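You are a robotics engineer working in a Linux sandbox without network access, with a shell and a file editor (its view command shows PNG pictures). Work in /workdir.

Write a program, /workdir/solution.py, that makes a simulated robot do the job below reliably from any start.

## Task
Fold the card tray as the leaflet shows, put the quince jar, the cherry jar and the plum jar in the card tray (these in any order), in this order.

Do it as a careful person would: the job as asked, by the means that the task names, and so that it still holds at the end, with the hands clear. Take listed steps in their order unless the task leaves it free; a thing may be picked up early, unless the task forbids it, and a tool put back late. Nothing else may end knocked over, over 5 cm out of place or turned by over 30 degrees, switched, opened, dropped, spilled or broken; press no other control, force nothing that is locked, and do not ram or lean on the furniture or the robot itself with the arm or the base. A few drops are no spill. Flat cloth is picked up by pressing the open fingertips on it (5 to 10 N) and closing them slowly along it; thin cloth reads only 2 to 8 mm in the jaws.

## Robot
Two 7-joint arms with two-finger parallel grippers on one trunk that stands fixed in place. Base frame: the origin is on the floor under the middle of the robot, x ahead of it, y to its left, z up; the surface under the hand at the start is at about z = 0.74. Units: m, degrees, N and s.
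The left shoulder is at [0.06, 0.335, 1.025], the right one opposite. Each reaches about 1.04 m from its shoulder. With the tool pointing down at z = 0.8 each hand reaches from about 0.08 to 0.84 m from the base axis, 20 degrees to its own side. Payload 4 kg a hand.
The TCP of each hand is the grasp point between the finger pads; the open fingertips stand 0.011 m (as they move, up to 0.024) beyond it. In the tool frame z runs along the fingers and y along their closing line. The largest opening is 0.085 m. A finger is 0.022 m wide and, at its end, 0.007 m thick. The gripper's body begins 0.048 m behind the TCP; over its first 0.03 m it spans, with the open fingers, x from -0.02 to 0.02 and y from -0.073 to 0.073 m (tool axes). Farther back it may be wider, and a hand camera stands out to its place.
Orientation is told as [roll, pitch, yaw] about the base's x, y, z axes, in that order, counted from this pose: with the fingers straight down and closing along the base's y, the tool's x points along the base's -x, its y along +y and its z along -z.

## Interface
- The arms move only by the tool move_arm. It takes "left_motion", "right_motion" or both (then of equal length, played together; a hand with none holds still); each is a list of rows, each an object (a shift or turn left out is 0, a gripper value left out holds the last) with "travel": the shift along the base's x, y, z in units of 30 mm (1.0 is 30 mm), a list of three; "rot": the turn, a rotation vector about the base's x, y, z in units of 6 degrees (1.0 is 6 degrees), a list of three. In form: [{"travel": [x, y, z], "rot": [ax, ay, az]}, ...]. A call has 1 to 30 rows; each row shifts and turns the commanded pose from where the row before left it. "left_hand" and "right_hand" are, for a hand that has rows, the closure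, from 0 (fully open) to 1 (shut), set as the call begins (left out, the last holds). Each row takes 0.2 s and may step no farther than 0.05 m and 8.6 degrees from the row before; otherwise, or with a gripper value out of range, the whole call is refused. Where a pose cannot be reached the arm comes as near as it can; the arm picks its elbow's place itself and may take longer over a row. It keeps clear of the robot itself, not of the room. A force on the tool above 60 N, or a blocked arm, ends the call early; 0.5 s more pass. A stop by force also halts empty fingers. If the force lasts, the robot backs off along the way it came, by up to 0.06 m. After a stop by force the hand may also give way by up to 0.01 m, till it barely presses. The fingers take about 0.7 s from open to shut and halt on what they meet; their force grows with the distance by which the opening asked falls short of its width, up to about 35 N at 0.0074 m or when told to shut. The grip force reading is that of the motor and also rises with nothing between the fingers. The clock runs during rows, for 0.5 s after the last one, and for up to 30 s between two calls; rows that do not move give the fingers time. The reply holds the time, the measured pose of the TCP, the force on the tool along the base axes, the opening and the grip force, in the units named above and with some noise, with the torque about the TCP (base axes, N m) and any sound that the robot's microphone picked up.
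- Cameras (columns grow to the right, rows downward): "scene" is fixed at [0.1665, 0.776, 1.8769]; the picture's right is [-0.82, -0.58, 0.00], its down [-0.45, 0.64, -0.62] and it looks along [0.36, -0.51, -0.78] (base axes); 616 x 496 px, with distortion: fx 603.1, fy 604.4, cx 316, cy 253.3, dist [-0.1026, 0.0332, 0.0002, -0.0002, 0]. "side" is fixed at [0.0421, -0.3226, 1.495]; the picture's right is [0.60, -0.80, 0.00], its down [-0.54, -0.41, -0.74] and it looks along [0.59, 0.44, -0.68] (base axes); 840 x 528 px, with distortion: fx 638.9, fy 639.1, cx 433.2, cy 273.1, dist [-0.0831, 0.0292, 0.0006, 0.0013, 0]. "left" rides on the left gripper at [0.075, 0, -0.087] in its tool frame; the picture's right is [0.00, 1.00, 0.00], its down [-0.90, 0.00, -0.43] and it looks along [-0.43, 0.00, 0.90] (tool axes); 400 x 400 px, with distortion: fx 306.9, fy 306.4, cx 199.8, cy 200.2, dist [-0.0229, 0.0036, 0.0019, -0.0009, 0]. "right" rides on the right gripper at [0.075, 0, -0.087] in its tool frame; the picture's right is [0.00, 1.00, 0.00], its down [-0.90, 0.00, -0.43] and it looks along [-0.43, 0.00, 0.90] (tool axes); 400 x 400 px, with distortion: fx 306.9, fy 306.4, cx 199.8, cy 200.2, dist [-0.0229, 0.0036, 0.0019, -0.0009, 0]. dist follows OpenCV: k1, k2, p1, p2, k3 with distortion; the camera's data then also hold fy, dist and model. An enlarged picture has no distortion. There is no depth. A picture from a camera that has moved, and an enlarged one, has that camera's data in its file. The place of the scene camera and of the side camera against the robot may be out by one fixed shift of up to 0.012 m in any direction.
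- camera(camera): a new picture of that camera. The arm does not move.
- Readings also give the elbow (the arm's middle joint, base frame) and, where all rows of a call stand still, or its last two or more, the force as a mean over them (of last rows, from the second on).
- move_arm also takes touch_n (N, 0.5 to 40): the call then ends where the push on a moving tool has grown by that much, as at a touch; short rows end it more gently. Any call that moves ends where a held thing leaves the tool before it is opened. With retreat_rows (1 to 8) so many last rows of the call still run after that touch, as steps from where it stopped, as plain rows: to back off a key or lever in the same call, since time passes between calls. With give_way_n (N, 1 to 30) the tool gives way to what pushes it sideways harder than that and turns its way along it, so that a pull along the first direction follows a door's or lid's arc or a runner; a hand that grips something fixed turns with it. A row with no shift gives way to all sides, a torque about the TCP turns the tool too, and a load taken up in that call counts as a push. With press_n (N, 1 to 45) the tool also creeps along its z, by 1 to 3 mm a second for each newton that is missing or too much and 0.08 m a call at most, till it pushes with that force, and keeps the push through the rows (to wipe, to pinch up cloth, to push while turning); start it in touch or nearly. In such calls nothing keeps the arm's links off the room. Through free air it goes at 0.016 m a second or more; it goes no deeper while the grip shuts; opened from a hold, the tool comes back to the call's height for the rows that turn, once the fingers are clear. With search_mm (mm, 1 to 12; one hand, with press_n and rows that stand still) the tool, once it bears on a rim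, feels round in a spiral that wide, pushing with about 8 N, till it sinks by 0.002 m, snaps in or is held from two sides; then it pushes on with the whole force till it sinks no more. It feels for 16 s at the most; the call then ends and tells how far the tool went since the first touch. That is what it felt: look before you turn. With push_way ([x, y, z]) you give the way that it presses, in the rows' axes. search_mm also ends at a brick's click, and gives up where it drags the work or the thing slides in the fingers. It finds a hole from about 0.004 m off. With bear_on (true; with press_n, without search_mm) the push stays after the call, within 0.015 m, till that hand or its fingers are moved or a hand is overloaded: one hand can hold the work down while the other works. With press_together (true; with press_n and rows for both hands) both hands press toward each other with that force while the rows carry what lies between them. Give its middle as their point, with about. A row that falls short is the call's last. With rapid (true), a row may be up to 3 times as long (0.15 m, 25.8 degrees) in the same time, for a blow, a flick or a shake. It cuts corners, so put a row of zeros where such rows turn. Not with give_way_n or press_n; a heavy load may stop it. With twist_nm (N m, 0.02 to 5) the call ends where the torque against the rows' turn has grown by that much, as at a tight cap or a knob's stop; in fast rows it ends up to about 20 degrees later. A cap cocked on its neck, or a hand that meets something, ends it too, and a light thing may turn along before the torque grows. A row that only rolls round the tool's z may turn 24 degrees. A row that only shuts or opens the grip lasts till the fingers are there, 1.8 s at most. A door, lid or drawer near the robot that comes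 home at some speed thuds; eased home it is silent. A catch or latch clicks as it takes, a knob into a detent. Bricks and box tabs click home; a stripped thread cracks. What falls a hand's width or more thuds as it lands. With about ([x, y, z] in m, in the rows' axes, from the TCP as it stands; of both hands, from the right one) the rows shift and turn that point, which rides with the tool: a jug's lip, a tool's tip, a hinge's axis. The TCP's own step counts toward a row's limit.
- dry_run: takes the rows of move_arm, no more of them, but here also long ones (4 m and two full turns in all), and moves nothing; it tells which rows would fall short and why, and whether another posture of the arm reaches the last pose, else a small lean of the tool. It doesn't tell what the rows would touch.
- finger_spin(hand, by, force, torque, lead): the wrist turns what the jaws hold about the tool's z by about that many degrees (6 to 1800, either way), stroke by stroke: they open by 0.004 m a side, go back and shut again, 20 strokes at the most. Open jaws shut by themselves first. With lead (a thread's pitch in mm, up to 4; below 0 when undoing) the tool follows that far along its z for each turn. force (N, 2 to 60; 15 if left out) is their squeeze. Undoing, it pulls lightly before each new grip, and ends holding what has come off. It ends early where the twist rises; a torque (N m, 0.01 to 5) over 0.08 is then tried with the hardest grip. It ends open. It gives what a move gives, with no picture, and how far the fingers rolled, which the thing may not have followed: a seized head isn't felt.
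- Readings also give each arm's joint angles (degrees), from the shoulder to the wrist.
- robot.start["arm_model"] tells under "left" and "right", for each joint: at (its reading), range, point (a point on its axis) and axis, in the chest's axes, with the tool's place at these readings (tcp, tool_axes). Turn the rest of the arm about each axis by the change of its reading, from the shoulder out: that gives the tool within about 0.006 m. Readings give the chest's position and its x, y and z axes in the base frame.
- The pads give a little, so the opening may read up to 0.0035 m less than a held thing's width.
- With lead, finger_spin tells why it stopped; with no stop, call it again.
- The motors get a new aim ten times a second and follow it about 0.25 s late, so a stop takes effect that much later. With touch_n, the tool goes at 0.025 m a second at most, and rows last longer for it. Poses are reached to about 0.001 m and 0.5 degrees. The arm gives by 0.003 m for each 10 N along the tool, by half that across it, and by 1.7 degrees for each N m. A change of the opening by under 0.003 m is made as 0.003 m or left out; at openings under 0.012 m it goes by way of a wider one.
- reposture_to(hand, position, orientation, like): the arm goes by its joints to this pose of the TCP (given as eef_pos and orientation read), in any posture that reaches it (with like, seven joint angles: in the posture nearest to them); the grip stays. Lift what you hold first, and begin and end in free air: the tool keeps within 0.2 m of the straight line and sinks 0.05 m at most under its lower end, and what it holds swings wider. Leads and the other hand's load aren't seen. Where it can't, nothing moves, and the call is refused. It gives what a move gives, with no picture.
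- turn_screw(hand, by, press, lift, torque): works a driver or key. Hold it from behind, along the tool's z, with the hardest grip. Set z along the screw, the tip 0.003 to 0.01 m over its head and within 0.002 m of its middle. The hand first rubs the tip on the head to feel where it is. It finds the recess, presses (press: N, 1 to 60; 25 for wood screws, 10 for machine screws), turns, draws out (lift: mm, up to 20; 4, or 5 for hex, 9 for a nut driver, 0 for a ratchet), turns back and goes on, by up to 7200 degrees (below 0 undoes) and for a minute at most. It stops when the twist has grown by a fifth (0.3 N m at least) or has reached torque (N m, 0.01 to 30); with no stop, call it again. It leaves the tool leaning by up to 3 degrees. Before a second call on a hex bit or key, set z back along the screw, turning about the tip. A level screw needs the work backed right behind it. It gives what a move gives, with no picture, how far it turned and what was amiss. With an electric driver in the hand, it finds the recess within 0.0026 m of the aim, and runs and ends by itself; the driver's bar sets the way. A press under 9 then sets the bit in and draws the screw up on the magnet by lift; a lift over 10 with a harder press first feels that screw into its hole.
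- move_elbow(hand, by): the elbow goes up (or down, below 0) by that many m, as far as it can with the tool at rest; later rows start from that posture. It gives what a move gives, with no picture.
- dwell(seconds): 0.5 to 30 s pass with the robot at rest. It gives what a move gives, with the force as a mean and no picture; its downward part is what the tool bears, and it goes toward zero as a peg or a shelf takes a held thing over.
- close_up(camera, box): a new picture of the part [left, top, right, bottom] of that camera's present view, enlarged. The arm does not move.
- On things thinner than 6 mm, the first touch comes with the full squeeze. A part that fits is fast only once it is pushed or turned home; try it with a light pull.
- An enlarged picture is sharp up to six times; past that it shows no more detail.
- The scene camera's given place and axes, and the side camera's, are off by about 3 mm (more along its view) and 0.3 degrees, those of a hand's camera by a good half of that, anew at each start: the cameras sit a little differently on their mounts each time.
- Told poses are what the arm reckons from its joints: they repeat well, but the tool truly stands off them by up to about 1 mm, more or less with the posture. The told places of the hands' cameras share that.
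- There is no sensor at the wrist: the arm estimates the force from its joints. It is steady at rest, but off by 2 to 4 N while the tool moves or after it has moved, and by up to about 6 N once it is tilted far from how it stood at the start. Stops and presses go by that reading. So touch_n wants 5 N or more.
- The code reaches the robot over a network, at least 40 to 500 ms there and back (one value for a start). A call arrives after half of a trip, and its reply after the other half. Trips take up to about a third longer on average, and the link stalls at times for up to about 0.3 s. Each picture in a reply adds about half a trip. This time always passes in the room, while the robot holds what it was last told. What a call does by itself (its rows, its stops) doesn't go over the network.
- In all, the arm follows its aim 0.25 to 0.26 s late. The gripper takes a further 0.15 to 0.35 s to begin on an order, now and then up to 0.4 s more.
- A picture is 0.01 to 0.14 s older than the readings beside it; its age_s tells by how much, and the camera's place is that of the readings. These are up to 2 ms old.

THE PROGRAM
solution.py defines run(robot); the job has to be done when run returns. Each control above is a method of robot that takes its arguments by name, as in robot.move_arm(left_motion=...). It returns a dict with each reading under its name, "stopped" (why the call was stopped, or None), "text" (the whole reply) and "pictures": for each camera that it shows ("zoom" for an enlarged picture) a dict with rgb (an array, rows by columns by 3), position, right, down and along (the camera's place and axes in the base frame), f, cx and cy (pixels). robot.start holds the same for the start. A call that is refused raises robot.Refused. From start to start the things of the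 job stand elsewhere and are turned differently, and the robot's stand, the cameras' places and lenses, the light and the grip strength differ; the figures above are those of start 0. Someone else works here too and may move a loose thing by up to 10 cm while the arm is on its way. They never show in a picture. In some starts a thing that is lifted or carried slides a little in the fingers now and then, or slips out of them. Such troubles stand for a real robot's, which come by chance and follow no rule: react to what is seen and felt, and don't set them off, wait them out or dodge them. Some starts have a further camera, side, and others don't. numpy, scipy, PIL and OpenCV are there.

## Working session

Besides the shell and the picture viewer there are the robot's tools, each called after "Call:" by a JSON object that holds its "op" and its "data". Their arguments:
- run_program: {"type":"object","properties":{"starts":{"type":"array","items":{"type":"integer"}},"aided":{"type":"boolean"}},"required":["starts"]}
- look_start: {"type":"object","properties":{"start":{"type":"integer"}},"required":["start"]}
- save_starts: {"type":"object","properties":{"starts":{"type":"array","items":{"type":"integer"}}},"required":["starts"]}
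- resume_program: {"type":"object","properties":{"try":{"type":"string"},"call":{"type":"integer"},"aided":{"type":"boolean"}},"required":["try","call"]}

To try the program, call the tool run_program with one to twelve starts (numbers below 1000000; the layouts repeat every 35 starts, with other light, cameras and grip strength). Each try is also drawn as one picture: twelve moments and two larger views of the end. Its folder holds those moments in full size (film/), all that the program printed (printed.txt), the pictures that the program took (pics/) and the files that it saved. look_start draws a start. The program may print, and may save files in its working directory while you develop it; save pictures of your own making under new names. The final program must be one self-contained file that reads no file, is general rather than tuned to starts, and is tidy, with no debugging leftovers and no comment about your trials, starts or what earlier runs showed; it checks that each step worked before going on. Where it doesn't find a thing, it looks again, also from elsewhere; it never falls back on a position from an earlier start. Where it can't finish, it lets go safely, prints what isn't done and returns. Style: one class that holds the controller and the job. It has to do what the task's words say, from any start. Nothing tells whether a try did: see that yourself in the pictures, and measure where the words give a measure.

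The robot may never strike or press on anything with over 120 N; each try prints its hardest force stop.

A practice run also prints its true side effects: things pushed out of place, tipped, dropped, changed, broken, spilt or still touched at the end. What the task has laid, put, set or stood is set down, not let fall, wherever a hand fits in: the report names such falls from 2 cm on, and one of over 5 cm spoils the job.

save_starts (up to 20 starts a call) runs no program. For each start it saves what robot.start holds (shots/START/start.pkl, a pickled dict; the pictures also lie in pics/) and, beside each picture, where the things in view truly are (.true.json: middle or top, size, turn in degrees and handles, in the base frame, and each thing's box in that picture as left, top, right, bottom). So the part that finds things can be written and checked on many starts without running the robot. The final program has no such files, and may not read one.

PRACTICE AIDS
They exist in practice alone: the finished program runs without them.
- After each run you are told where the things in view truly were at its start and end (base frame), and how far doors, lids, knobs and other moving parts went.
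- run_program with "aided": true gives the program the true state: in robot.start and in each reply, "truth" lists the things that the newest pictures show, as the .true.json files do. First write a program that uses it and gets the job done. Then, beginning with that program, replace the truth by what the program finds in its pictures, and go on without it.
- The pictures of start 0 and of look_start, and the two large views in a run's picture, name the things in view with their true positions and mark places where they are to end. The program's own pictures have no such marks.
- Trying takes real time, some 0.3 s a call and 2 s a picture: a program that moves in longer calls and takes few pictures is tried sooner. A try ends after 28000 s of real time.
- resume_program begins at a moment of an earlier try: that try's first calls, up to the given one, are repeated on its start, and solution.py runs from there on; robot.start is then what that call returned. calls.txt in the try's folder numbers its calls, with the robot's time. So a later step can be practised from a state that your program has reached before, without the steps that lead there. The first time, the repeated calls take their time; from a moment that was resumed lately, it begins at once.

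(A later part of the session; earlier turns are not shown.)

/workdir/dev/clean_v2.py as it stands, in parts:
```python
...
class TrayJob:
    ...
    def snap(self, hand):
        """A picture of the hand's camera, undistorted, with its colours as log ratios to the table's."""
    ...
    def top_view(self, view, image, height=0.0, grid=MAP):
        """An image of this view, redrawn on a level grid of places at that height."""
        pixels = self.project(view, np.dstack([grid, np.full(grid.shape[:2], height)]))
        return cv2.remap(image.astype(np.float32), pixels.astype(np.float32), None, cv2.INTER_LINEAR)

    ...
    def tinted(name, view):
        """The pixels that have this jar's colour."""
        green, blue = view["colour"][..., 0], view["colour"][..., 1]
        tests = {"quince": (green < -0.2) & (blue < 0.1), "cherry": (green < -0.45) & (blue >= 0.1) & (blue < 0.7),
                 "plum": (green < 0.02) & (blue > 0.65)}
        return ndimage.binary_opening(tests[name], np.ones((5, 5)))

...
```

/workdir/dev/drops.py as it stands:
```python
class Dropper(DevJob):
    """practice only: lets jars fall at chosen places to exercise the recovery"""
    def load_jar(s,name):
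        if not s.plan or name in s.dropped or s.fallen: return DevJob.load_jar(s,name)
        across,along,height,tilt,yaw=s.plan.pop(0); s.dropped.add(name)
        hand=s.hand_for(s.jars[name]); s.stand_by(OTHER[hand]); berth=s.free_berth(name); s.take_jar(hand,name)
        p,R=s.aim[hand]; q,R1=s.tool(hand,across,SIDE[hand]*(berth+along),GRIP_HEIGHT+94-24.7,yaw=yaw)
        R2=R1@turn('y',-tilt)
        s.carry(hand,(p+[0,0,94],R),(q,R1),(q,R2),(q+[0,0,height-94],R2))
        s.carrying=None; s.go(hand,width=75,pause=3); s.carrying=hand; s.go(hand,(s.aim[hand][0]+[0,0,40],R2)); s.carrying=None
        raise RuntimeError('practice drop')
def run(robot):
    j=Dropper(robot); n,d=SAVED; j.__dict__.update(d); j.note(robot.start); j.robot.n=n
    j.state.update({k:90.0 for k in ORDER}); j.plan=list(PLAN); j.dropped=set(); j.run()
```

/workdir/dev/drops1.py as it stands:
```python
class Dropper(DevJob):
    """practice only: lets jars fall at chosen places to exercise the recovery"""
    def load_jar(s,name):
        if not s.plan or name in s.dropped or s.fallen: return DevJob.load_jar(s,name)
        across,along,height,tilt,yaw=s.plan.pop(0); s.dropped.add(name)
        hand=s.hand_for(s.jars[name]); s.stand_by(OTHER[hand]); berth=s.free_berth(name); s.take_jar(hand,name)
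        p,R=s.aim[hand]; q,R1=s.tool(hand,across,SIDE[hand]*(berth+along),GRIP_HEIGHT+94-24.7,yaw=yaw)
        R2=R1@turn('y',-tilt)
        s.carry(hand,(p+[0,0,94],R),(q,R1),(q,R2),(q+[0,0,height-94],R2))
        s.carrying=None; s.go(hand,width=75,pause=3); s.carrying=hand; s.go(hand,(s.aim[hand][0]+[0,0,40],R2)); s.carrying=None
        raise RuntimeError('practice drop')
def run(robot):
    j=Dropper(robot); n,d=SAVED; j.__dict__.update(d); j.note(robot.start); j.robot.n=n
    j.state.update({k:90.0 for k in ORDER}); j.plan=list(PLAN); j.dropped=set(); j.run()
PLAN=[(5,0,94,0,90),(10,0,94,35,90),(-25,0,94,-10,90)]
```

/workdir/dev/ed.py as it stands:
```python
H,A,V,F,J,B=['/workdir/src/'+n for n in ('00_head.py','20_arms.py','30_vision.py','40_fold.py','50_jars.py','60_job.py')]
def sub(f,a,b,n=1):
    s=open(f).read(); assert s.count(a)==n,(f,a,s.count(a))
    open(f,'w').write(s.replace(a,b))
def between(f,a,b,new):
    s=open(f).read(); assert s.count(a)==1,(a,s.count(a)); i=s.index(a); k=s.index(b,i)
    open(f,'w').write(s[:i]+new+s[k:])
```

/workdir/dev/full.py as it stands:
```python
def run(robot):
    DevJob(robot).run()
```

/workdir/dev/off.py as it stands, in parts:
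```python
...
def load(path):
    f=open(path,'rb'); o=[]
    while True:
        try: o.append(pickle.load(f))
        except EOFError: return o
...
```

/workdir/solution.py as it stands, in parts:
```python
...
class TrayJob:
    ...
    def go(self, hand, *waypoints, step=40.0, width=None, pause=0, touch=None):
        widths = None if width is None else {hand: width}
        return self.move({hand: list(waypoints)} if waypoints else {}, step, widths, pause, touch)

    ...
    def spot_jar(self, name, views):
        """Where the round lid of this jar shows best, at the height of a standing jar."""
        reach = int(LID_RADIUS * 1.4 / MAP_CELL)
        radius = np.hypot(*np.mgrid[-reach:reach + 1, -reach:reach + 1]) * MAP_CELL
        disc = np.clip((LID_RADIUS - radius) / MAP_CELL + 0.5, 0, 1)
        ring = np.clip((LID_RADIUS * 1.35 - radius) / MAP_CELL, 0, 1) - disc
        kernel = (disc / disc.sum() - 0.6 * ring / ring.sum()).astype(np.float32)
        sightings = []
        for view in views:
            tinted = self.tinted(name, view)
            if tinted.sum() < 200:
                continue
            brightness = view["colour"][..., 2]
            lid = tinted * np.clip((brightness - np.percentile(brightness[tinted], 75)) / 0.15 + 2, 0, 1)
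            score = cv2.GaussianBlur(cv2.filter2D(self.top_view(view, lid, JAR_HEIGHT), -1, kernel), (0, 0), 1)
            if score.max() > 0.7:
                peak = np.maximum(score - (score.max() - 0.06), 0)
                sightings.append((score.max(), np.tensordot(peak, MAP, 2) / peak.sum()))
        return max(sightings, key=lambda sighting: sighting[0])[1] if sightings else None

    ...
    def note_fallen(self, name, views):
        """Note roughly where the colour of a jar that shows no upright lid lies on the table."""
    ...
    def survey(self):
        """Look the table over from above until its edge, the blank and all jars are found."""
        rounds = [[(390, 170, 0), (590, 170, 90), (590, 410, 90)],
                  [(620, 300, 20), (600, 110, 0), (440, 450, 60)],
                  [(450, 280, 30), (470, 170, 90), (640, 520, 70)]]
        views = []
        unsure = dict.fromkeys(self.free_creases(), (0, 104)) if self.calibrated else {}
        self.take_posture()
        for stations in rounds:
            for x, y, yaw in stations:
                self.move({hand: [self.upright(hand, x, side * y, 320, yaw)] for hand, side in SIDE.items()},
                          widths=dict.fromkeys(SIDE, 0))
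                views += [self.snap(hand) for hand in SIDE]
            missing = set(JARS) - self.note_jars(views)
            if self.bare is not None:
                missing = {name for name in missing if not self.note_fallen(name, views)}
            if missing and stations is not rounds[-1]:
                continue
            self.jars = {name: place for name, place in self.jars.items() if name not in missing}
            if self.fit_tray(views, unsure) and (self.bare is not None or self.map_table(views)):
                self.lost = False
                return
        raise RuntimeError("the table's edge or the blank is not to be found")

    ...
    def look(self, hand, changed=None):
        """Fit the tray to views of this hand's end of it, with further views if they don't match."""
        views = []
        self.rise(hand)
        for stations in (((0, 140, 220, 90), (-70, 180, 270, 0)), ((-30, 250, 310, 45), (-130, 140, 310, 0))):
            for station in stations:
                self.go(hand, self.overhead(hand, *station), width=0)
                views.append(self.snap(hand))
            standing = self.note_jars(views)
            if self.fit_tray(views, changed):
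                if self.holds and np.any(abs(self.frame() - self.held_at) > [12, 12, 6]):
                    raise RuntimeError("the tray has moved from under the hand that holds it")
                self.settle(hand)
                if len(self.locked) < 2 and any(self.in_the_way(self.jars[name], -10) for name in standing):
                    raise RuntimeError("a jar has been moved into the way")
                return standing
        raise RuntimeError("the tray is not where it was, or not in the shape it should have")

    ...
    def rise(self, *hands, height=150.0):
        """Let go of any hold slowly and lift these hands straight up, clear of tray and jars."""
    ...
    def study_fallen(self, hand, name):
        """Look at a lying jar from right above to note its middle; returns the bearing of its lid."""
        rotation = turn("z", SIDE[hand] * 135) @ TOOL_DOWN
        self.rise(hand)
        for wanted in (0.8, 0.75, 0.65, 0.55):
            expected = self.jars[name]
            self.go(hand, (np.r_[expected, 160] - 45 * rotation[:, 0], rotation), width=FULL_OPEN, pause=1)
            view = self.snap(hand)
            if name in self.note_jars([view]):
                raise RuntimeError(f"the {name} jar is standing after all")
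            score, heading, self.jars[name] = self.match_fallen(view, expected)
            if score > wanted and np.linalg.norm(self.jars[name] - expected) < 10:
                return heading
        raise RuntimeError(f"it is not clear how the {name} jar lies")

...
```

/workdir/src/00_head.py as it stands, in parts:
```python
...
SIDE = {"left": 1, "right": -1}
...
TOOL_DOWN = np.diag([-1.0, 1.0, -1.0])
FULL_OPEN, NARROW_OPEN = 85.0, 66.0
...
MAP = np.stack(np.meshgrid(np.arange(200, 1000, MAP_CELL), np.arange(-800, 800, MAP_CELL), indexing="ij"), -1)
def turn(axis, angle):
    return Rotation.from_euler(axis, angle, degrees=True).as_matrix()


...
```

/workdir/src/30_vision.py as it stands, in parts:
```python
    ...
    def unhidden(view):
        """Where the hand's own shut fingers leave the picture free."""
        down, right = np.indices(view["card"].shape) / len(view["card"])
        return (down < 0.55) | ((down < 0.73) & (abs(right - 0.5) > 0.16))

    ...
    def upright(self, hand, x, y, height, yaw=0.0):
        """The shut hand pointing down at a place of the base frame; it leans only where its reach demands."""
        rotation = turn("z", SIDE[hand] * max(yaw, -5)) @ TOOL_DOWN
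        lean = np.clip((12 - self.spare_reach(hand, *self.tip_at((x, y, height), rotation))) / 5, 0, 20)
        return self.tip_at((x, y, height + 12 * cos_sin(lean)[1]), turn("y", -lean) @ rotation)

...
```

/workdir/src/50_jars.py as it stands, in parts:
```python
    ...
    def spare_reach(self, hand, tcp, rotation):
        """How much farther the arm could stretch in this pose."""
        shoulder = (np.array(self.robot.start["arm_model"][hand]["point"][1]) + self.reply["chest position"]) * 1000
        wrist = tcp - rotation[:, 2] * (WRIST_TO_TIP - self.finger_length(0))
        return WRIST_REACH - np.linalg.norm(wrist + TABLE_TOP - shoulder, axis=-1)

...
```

```bash
cd /workdir; python3 dev/replay.py runs/091_start96 2>&1 | grep -v FIT | tail -12; python3 - <<'E'
import glob,cv2,numpy as np
D='runs/091_start96'
files=sorted((f for f in glob.glob(D+'/pics/*.png') if not f.split('/')[-1].startswith('000')),key=lambda f:int(f.split('/')[-1].split('_')[0]))
calls=[int(l.split()[0]) for l in open(D+'/calls.txt') if l.split()[-1]=='camera']
fs=[(c,f) for c,f in zip(calls,files) if 'right' in f]
print([c for c,f in fs])
E
```

```text
STEP 102 raise the long walls
STEP 125 fold the left ears in
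STEP 142 fold the right ears in
STEP 169 raise the right end wall
STEP 190 raise the left end wall
STEP 221 roll and lock the left end
STEP 280 roll and lock the right end
STEP 332 put the cherry jar in the tray
Could not put the cherry jar in the tray: the cherry jar is not where it was
STEP 347 look the table over
STEP 363 stand the cherry jar up
stop at 373 runs/091_start96/pics/425_left.png right
[6, 9, 12, 15, 18, 21, 24, 26, 28, 35, 38, 41, 44, 47, 150, 152, 167, 169, 177, 179, 188, 190, 226, 228, 287, 289, 307, 309, 330, 332, 342, 344, 347, 357, 360, 363, 374, 377, 380, 391, 394, 397, 418, 420, 422, 429, 431, 433, 444, 447, 450, 461, 464, 467, 478, 481, 484, 495, 498, 501]
```

```bash
cd /workdir; python3 - <<'E'
import glob,cv2,numpy as np
D='runs/091_start96'
files=sorted((f for f in glob.glob(D+'/pics/*.png') if not f.split('/')[-1].startswith('000')),key=lambda f:int(f.split('/')[-1].split('_')[0]))
calls=[int(l.split()[0]) for l in open(D+'/calls.txt') if l.split()[-1]=='camera']
P=dict(zip(calls,files)); ims=[]
for c in (6,9,12,15,18,21,342,344,347,357,360,363):
    i=cv2.resize(cv2.imread(P[c]),(260,260),interpolation=cv2.INTER_AREA); cv2.putText(i,str(c),(3,15),0,.5,(255,255,255),1); ims.append(i)
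cv2.imwrite('dev/m.png',np.vstack([np.hstack(ims[k:k+6]) for k in (0,6)]))
E
```

```text
(no output)
```

View /workdir/dev/m.png

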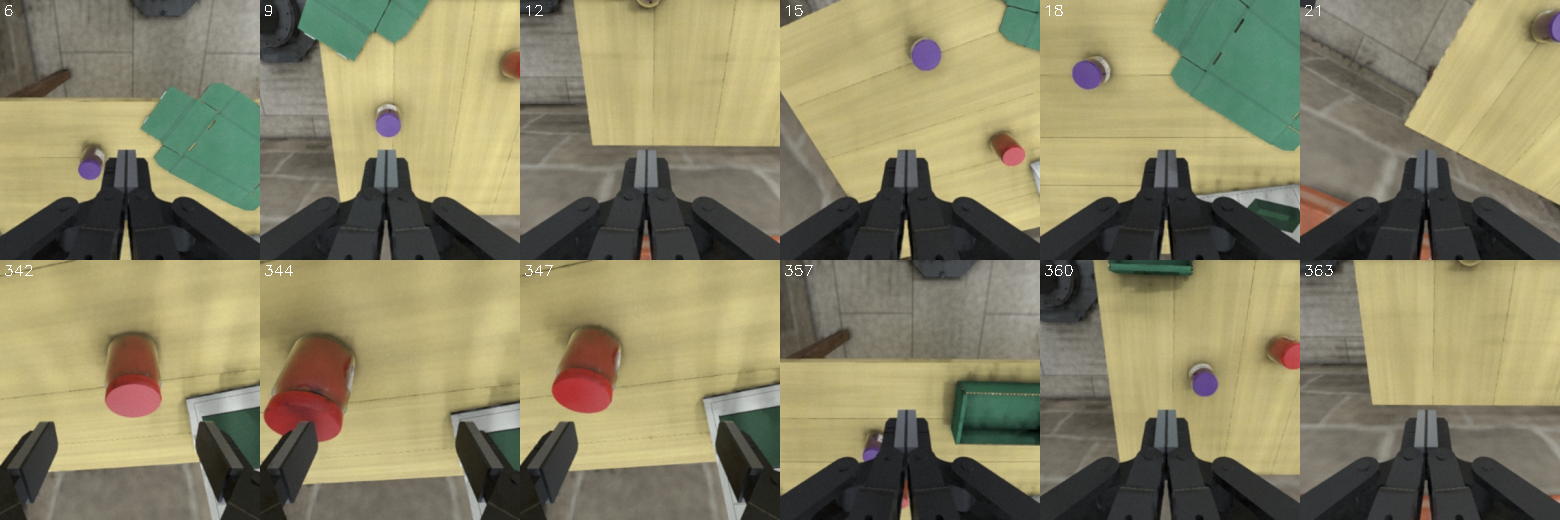

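```bash
cd /workdir; nproc; cat > dev/e96.py <<'E'
import sys,json,glob,types,pickle,numpy as np,cv2
from multiprocessing import Pool
cv2.setNumThreads(1)
M=types.ModuleType('M'); exec(compile(open('dev/clean_v2.py').read(),'sol','exec'),M.__dict__)
class Fake:
    Refused=ValueError
    start=pickle.load(open('/workdir/shots/0/start.pkl','rb'))
    def camera(s,camera):
        p=json.load(open(s.f[:-3]+'json')); p['rgb']=cv2.imread(s.f)[...,::-1].copy()
        return {'pictures':{camera:p},'text':''}
reach=int(24*1.4/2); radius=np.hypot(*np.mgrid[-reach:reach+1,-reach:reach+1])*2
disc=np.clip((24-radius)/2+.5,0,1); ring=np.clip((24*1.35-radius)/2,0,1)-disc
kernel=(disc/disc.sum()-.6*ring/ring.sum()).astype(np.float32)
def one(J,v,t,b,w=0.15):
    lid=t*np.clip((b-np.percentile(b[t],75))/w+2,0,1)
    sc=cv2.GaussianBlur(cv2.filter2D(J.top_view(v,lid,72),-1,kernel),(0,0),1)
    pk=np.maximum(sc-(sc.max()-.06),0); return float(sc.max()),np.tensordot(pk,M.MAP,2)/pk.sum()
def job(D):
    R=Fake(); J=M.TrayJob(R); out=[]
    for f in sorted((f for f in glob.glob(D+'/pics/*.png') if not f.split('/')[-1].startswith('000')),key=lambda f:int(f.split('/')[-1].split('_')[0])):
        R.f=f; v=J.snap('left' if 'left' in f else 'right'); c=v['colour']
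        for n in M.JARS:
            t=J.tinted(n,v)
            if t.sum()<200: continue
            g=c[...,2]; own=g+c[...,1] if n=='plum' else g-c[...,0]
            out.append((f,n,int(t.sum()),one(J,v,t,g),one(J,v,t,own),one(J,v,t,own,.1),one(J,v,t,g*0)))
    return out
if __name__=='__main__':
    Ds=glob.glob('runs/08[789]_*')+glob.glob('runs/09[01]_*')
    with Pool(4) as p: r=sum(p.map(job,Ds),[])
    pickle.dump(r,open('dev/e96.pkl','wb')); print(len(r))
E
time python3 dev/e96.py; python3 - <<'E'
import pickle,numpy as np
r=pickle.load(open('/workdir/dev/e96.pkl','rb'))
for n in ('quince','cherry','plum'):
    R=[x for x in r if x[1]==n]; S=np.array([[x[k][0] for k in (3,4,5,6)] for x in R])
    for k,nm in ((1,'own'),(2,'own.1'),(3,'flat')):
        both=(S[:,0]>.7)&(S[:,k]>.7); d=np.array([np.linalg.norm(x[3][1]-x[3+k][1]) for x in R])[both]
        print(n,nm,len(R),'both',both.sum(),'only old',((S[:,0]>.7)&(S[:,k]<=.7)).sum(),'only new',((S[:,0]<=.7)&(S[:,k]>.7)).sum(),'d',np.percentile(d,[50,95,100]).round(1))
E
```

```text
2
3394
quince own 1931 both 752 only old 4 only new 0 d [0.3 0.7 2.3]
quince own.1 1931 both 741 only old 15 only new 0 d [0.2 0.3 3.4]
quince flat 1931 both 732 only old 24 only new 113 d [ 1.4  5.6 21.8]
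cherry own 683 both 444 only old 3 only new 26 d [0.5 2.1 5.1]
cherry own.1 683 both 440 only old 7 only new 12 d [0.4 1.6 3.8]
cherry flat 683 both 447 only old 0 only new 49 d [ 0.9  2.9 11.9]
plum own 780 both 524 only old 6 only new 14 d [0.3 1.4 5. ]
plum own.1 780 both 518 only old 12 only new 4 d [0.5 2.1 7.2]
plum flat 780 both 529 only old 1 only new 57 d [1.5 4.1 6.4]
real	7m25.249s
user	13m56.947s
sys	0m38.532s
```

```bash
cd /workdir; python3 - <<'E'
import pickle,numpy as np,cv2
r=pickle.load(open('/workdir/dev/e96.pkl','rb'))
for x in r:
    if 'start96' in x[0] and x[1]=='cherry' and 380<int(x[0].split('/')[-1].split('_')[0])<425: print(x[0][-14:],[(round(s,2),p.round()) for s,p in x[3:]])
new=[x for x in r if x[3][0]<=.7 and x[4][0]>.7]
ims=[]
for x in new:
    i=cv2.resize(cv2.imread(x[0]),(150,150),interpolation=cv2.INTER_AREA); cv2.putText(i,f"{x[1][0]} {x[3][0]:.2f} {x[4][0]:.2f}",(3,145),0,.45,(255,255,255),1); ims.append(i)
ims+= [ims[0]*0]*(-len(ims)%10)
cv2.imwrite('dev/m.png',np.vstack([np.hstack(ims[k:k+10]) for k in range(0,len(ims),10)]))
ly=[x for x in r if '088_start92' in x[0] and x[1]=='plum' and 475<int(x[0].split('/')[-1].split('_')[0])<625]
print('lying',np.max([[x[k][0] for k in (3,4,5,6)] for x in ly],0))
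E
ls runs/*/lying.pkl
```

```text
/392_right.png [(0.85, array([ 848., -145.])), (0.84, array([ 847., -145.])), (0.85, array([ 847., -145.])), (0.83, array([ 845., -144.]))]
/394_right.png [(0.38, array([ 830., -185.])), (0.55, array([ 821., -192.])), (0.46, array([ 823., -192.])), (0.63, array([ 822., -192.]))]
/397_right.png [(0.64, array([ 831., -196.])), (0.81, array([ 830., -199.])), (0.83, array([ 830., -199.])), (0.77, array([ 829., -198.]))]
s/407_left.png [(0.33, array([ 792., -166.])), (0.36, array([ 792., -166.])), (0.3, array([ 792., -166.])), (0.44, array([ 792., -166.]))]
/411_right.png [(0.56, array([ 821., -198.])), (0.59, array([ 820., -198.])), (0.56, array([ 821., -198.])), (0.62, array([ 818., -197.]))]
lying [0.55733615 0.47860745 0.40422618 0.59102356]
runs/056_start13/lying.pkl
runs/056_start21/lying.pkl
runs/056_start8/lying.pkl
```

View /workdir/dev/m.png

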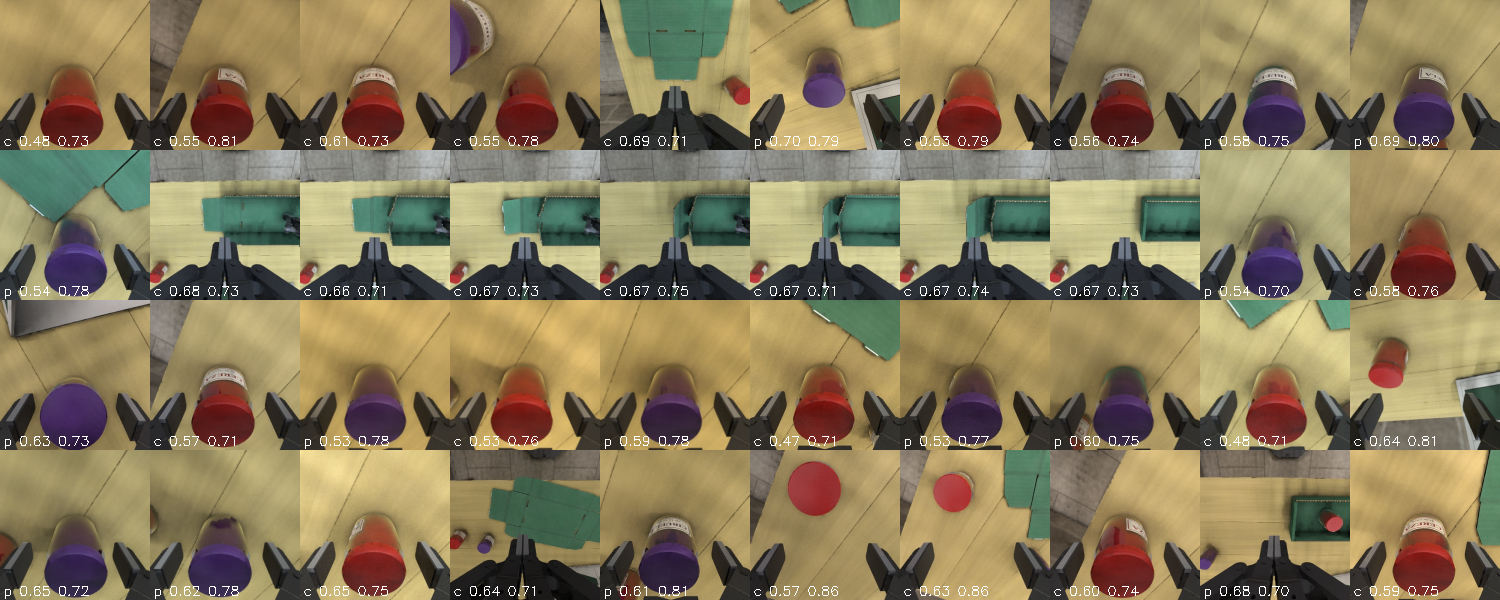

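```bash
cd /workdir; cat > dev/e97.py <<'E'
import sys; sys.path.insert(0,'dev')
from e96 import *
r=pickle.load(open('/workdir/dev/e96.pkl','rb'))
print('only old',[(x[1][0],round(x[3][0],2),round(x[4][0],2),x[2]) for x in r if x[3][0]>.7 and x[4][0]<=.7])
class F2(Fake):
    def camera(s,camera): return {'pictures':{camera:s.p},'text':''}
for f in glob.glob('runs/*/lying.pkl'):
    R=F2(); J=M.TrayJob(R); best={}
    for nm,shots,T in pickle.load(open(f,'rb')):
        for h,p in shots:
            R.p=p; v=J.snap(h); c=v['colour']
            for n in M.JARS:
                t=J.tinted(n,v)
                if t.sum()<200 or abs(T[n+' jar']['tilt']-90)>10: continue
                g=c[...,2]; own=g+c[...,1] if n=='plum' else g-c[...,0]
                best.setdefault(n,[]).append((one(J,v,t,g)[0],one(J,v,t,own)[0]))
    print(f,{n:(len(b),np.max(b,0).round(2)) for n,b in best.items()})
# coverage
J=M.TrayJob(Fake())
rounds = [[(390, 170, 0), (590, 170, 90), (590, 410, 90)],[(620, 300, 20), (600, 110, 0), (440, 450, 60)],[(450, 280, 30), (470, 170, 90), (640, 520, 70)]]
first=np.zeros(M.MAP.shape[:2],int)
for k,st in enumerate(rounds):
    for x,y,yaw in st:
        for h,s in M.SIDE.items():
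            p,Rm=J.upright(h,x,s*y,320,yaw)
            v={'hand':h,'lens':np.array([[307,0,200],[0,307,200],[0,0,1.]]),'position':p+Rm@[75,0,-87],'axes':np.array([[0,1,0],[-.9,0,-.43],[-.43,0,.9]])@Rm.T,'card':np.zeros((400,400))}
            ok=M.ndimage.binary_erosion(J.top_view(v,J.unhidden(v),72)>.99,np.ones((23,23)))
            first[(first==0)&ok]=k+1
for i in range(395,40,-16): print('%4d'%M.MAP[i,0,0],''.join('.123'[v] for v in first[i,::-10]))
E
python3 dev/e97.py
```

```text
only old [('p', 0.72, 0.61, 18171), ('c', 0.71, 0.65, 960), ('c', 0.7, 0.67, 1059), ('c', 0.7, 0.69, 1008), ('p', 0.71, 0.69, 17800), ('q', 0.7, 0.69, 979), ('q', 0.71, 0.67, 946), ('q', 0.7, 0.69, 935), ('p', 0.72, 0.67, 1209), ('p', 0.72, 0.6, 1041), ('q', 0.72, 0.69, 624), ('p', 0.73, 0.66, 18920), ('p', 0.71, 0.65, 1999)]
runs/056_start8/lying.pkl {'quince': (14, array([0.48, 0.52])), 'cherry': (8, array([0.33, 0.36]))}
runs/056_start21/lying.pkl {'quince': (17, array([0.75, 0.75])), 'cherry': (10, array([0.3 , 0.46])), 'plum': (8, array([0.25, 0.24]))}
runs/056_start13/lying.pkl {'quince': (21, array([0.55, 0.56])), 'plum': (14, array([0.23, 0.24])), 'cherry': (13, array([0.24, 0.26]))}
 990 ................................................................................
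 958 .......333.............................................................33.......
 926 .......33333........................................................333333......
 894 ......333333333................222............2222................33333333......
 862 ......33333333333..........2222222............2222222...........33333333333.....
 830 ........31111333333..1111...2222222...........2222222...1111..33333311113.......
 798 .........1111111111331111111111222222222.2222222221111111111331111111111........
 766 .........1111111111111111111111111111222.2221111111111111111111111111111........
 734 .........111111111111111111111111111122222221111111111111111111111111111........
 702 ..........3221111111111111111111111112222222111111111111111111111111123.........
 670 ..........3322211111111112211111111112222222111111111122111111111122233.........
 638 .........333322111111111122111111111122222221111111111221111111111223333........
 606 ..3.....3333332111111111112111111111111111111111111111211111111111233333......3.
 574 ..33333333333331111111111121111111111111111111111111112111111111113333333333333.
 542 ..33333333333331111111111121111111111111111111111111112111111111113333333333333.
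 510 ..33333333333321111111111121111111111111111111111111111111111111113333333333333.
 478 ..33333333331111111111111111111111111111111111111111111111111111111133333333333.
 446 .........111111111111111111111111111111111111111111111111111111111111111........
 414 ....2222.111111111111111111111111111111111111111111111111111111111111111.222....
 382 ....2222211111111112211111111111111111111111111111111111111122111111111122222...
 350 ...222222111122222222111111111111111111111111111111111111111222222211111222222..
 318 ..22222222222222222233311111111111111111111111111111111111333222222222222222222.
 286 .........2222222222..33333333333333..........333333333333333..2222222222........
```

```bash
cd /workdir; cat > dev/e98.py <<'E'
import sys; sys.path.insert(0,'dev')
from e96 import *
class F2(Fake):
    def camera(s,camera): return {'pictures':{camera:s.p},'text':''}
R=F2(); J=M.TrayJob(R)
for nm,shots,T in pickle.load(open('runs/056_start21/lying.pkl','rb')):
    for k,(h,p) in enumerate(shots):
        R.p=p; v=J.snap(h); c=v['colour']; t=J.tinted('quince',v)
        if t.sum()<200: continue
        s,pl=one(J,v,t,c[...,2]-c[...,0])
        if s>.55: print(nm,k,h,round(s,2),pl.round(),T['quince jar']['centre'],t.sum())
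J=M.TrayJob(Fake())
rounds = [[(390, 170, 0), (590, 170, 90), (590, 410, 90)],[(620, 300, 20), (600, 110, 0), (440, 450, 60)],[(700, 190, 0), (690, 400, 0), (640, 520, 70)],[(450, 280, 30), (470, 170, 90), (330, 330, 20)]]
first=np.zeros(M.MAP.shape[:2],int)
for k,st in enumerate(rounds):
    for x,y,yaw in st:
        for h,s in M.SIDE.items():
            p,Rm=J.upright(h,x,s*y,320,yaw)
            if h=='left': print((x,y,yaw),'lean %.0f spare %.0f'%(np.degrees(np.arccos(-Rm[2,2])),J.spare_reach(h,p,Rm)),end='; ')
            v={'hand':h,'lens':np.array([[307,0,200],[0,307,200],[0,0,1.]]),'position':p+Rm@[75,0,-87],'axes':np.array([[0,1,0],[-.9,0,-.43],[-.43,0,.9]])@Rm.T,'card':np.zeros((400,400))}
            ok=M.ndimage.binary_erosion(J.top_view(v,J.unhidden(v),72)>.99,np.ones((23,23)))
            first[(first==0)&ok]=k+1
print()
for i in range(395,40,-16): print('%4d'%M.MAP[i,0,0],''.join('.1234'[v] for v in first[i,::-10][:44]))
E
python3 dev/e98.py
```

```text
survey 2 left 0.56 [568. 296.] [0.568, 0.322, 0.767] 1047
plum 5 right 0.75 [ 614. -424.] [0.568, 0.322, 0.767] 1562
(390, 170, 0) lean 0 spare 189; (590, 170, 90) lean 0 spare 45; (590, 410, 90) lean 0 spare 61; (620, 300, 20) lean 0 spare 40; (600, 110, 0) lean 0 spare 19; (440, 450, 60) lean 0 spare 169; (700, 190, 0) lean 11 spare 12; (690, 400, 0) lean 7 spare 12; (640, 520, 70) lean 3 spare 11; (450, 280, 30) lean 0 spare 171; (470, 170, 90) lean 0 spare 135; (330, 330, 20) lean 0 spare 254; 
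 990 ............................................
 958 ......33333333...33333333..33333333.33333333
 926 .......3333333...33333333..3333333..33333333
 894 ......333333333...3333333.33333222...3333333
 862 ......33333333333.33333333322222223333333333
 830 ........311113333333311113332222222333333333
 798 .........11111111113311111111112222222223222
 766 .........11111111111111111111111111112223222
 734 .........11111111111111111111111111112222222
 702 ..........3221111111111111111111111112222222
 670 ..........3322211111111112211111111112222222
 638 .........33332211111111112211111111112222222
 606 ..3.....333333211111111111211111111111111111
 574 ..333333333333311111111111211111111111111111
 542 ..333333333333311111111111211111111111111111
 510 ..333333333333211111111111211111111111111111
 478 ..333333333311111111111111111111111111111111
 446 ........411111111111111111111111111111111111
 414 ....2222.11111111111111111111111111111111111
 382 ....2222211111111112211111111111111111111111
 350 ...22222211112222222211111111111111111111111
 318 ..222222222222222222444111111111111111111111
 286 .........22222222224444444444444444.........
```

```bash
cd /workdir; python3 - <<'E'
import sys; sys.path.insert(0,'dev')
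from ed import *
sub(V,'''        """Where the round lid of this jar shows best, at the height of a standing jar."""''','''        """Where this jar's round lid, its brightest part in its own colour, shows best at a standing jar's height."""''')
sub(V,'''            brightness = view["colour"][..., 2]
''','''            brightness = view["colour"] @ ([0, 1, 1] if name == "plum" else [-1, 0, 1])
''')
sub(V,'''                  [(450, 280, 30), (470, 170, 90), (640, 520, 70)]]''','''                  [(640, 520, 70), (690, 400, 0), (700, 190, 0), (450, 280, 30)]]''')
sub(V,'''            if self.bare is not None:
                missing = {name for name in missing if not self.note_fallen(name, views)}
            if missing and stations is not rounds[-1]:
                continue
''','''            if missing and stations is not rounds[-1]:
                continue
            if self.bare is not None:
                missing = {name for name in missing if not self.note_fallen(name, views)}
''')
sub(V,'''        """Look the table over from above until its edge, the blank and all jars are found."""''','''        """Look the table over from above until its edge, the blank and all jars are found.

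        A jar that shows no upright lid from any of the stations is sought among the fallen.
        """''')
sub(V,"is sought among the fallen","may have fallen over")
sub(J,'''        rotation = turn("z", SIDE[hand] * 135) @ TOOL_DOWN
        self.rise(hand)
        for wanted in (0.8, 0.75, 0.65, 0.55):
            expected = self.jars[name]
            self.go(hand, (np.r_[expected, 160] - 45 * rotation[:, 0], rotation), width=FULL_OPEN, pause=1)
''','''        self.rise(hand)
        for wanted in (0.8, 0.75, 0.65, 0.55):
            expected = self.jars[name]
            self.go(hand, self.upright(hand, *(expected + [-32, 32 * SIDE[hand]]), 135, 135), width=FULL_OPEN, pause=1)
''')
E
python3 - <<'E'
import numpy as np
exec(open('/workdir/src/00_head.py').read().split('class TrayJob')[0])
for s in (1,-1): print(-45*(turn("z", s * 135) @ TOOL_DOWN)[:,0])
E
dev/build.sh; awk 'length>120' solution.py; (cat dev/drops.py; echo "PLAN=[(260,-150,30,55,90),(10,0,94,35,90)]") > dev/drops1.py; dev/build.sh full.py
```

```text
[-31.81980515  31.81980515  -0.        ]
[-31.81980515 -31.81980515  -0.        ]
```

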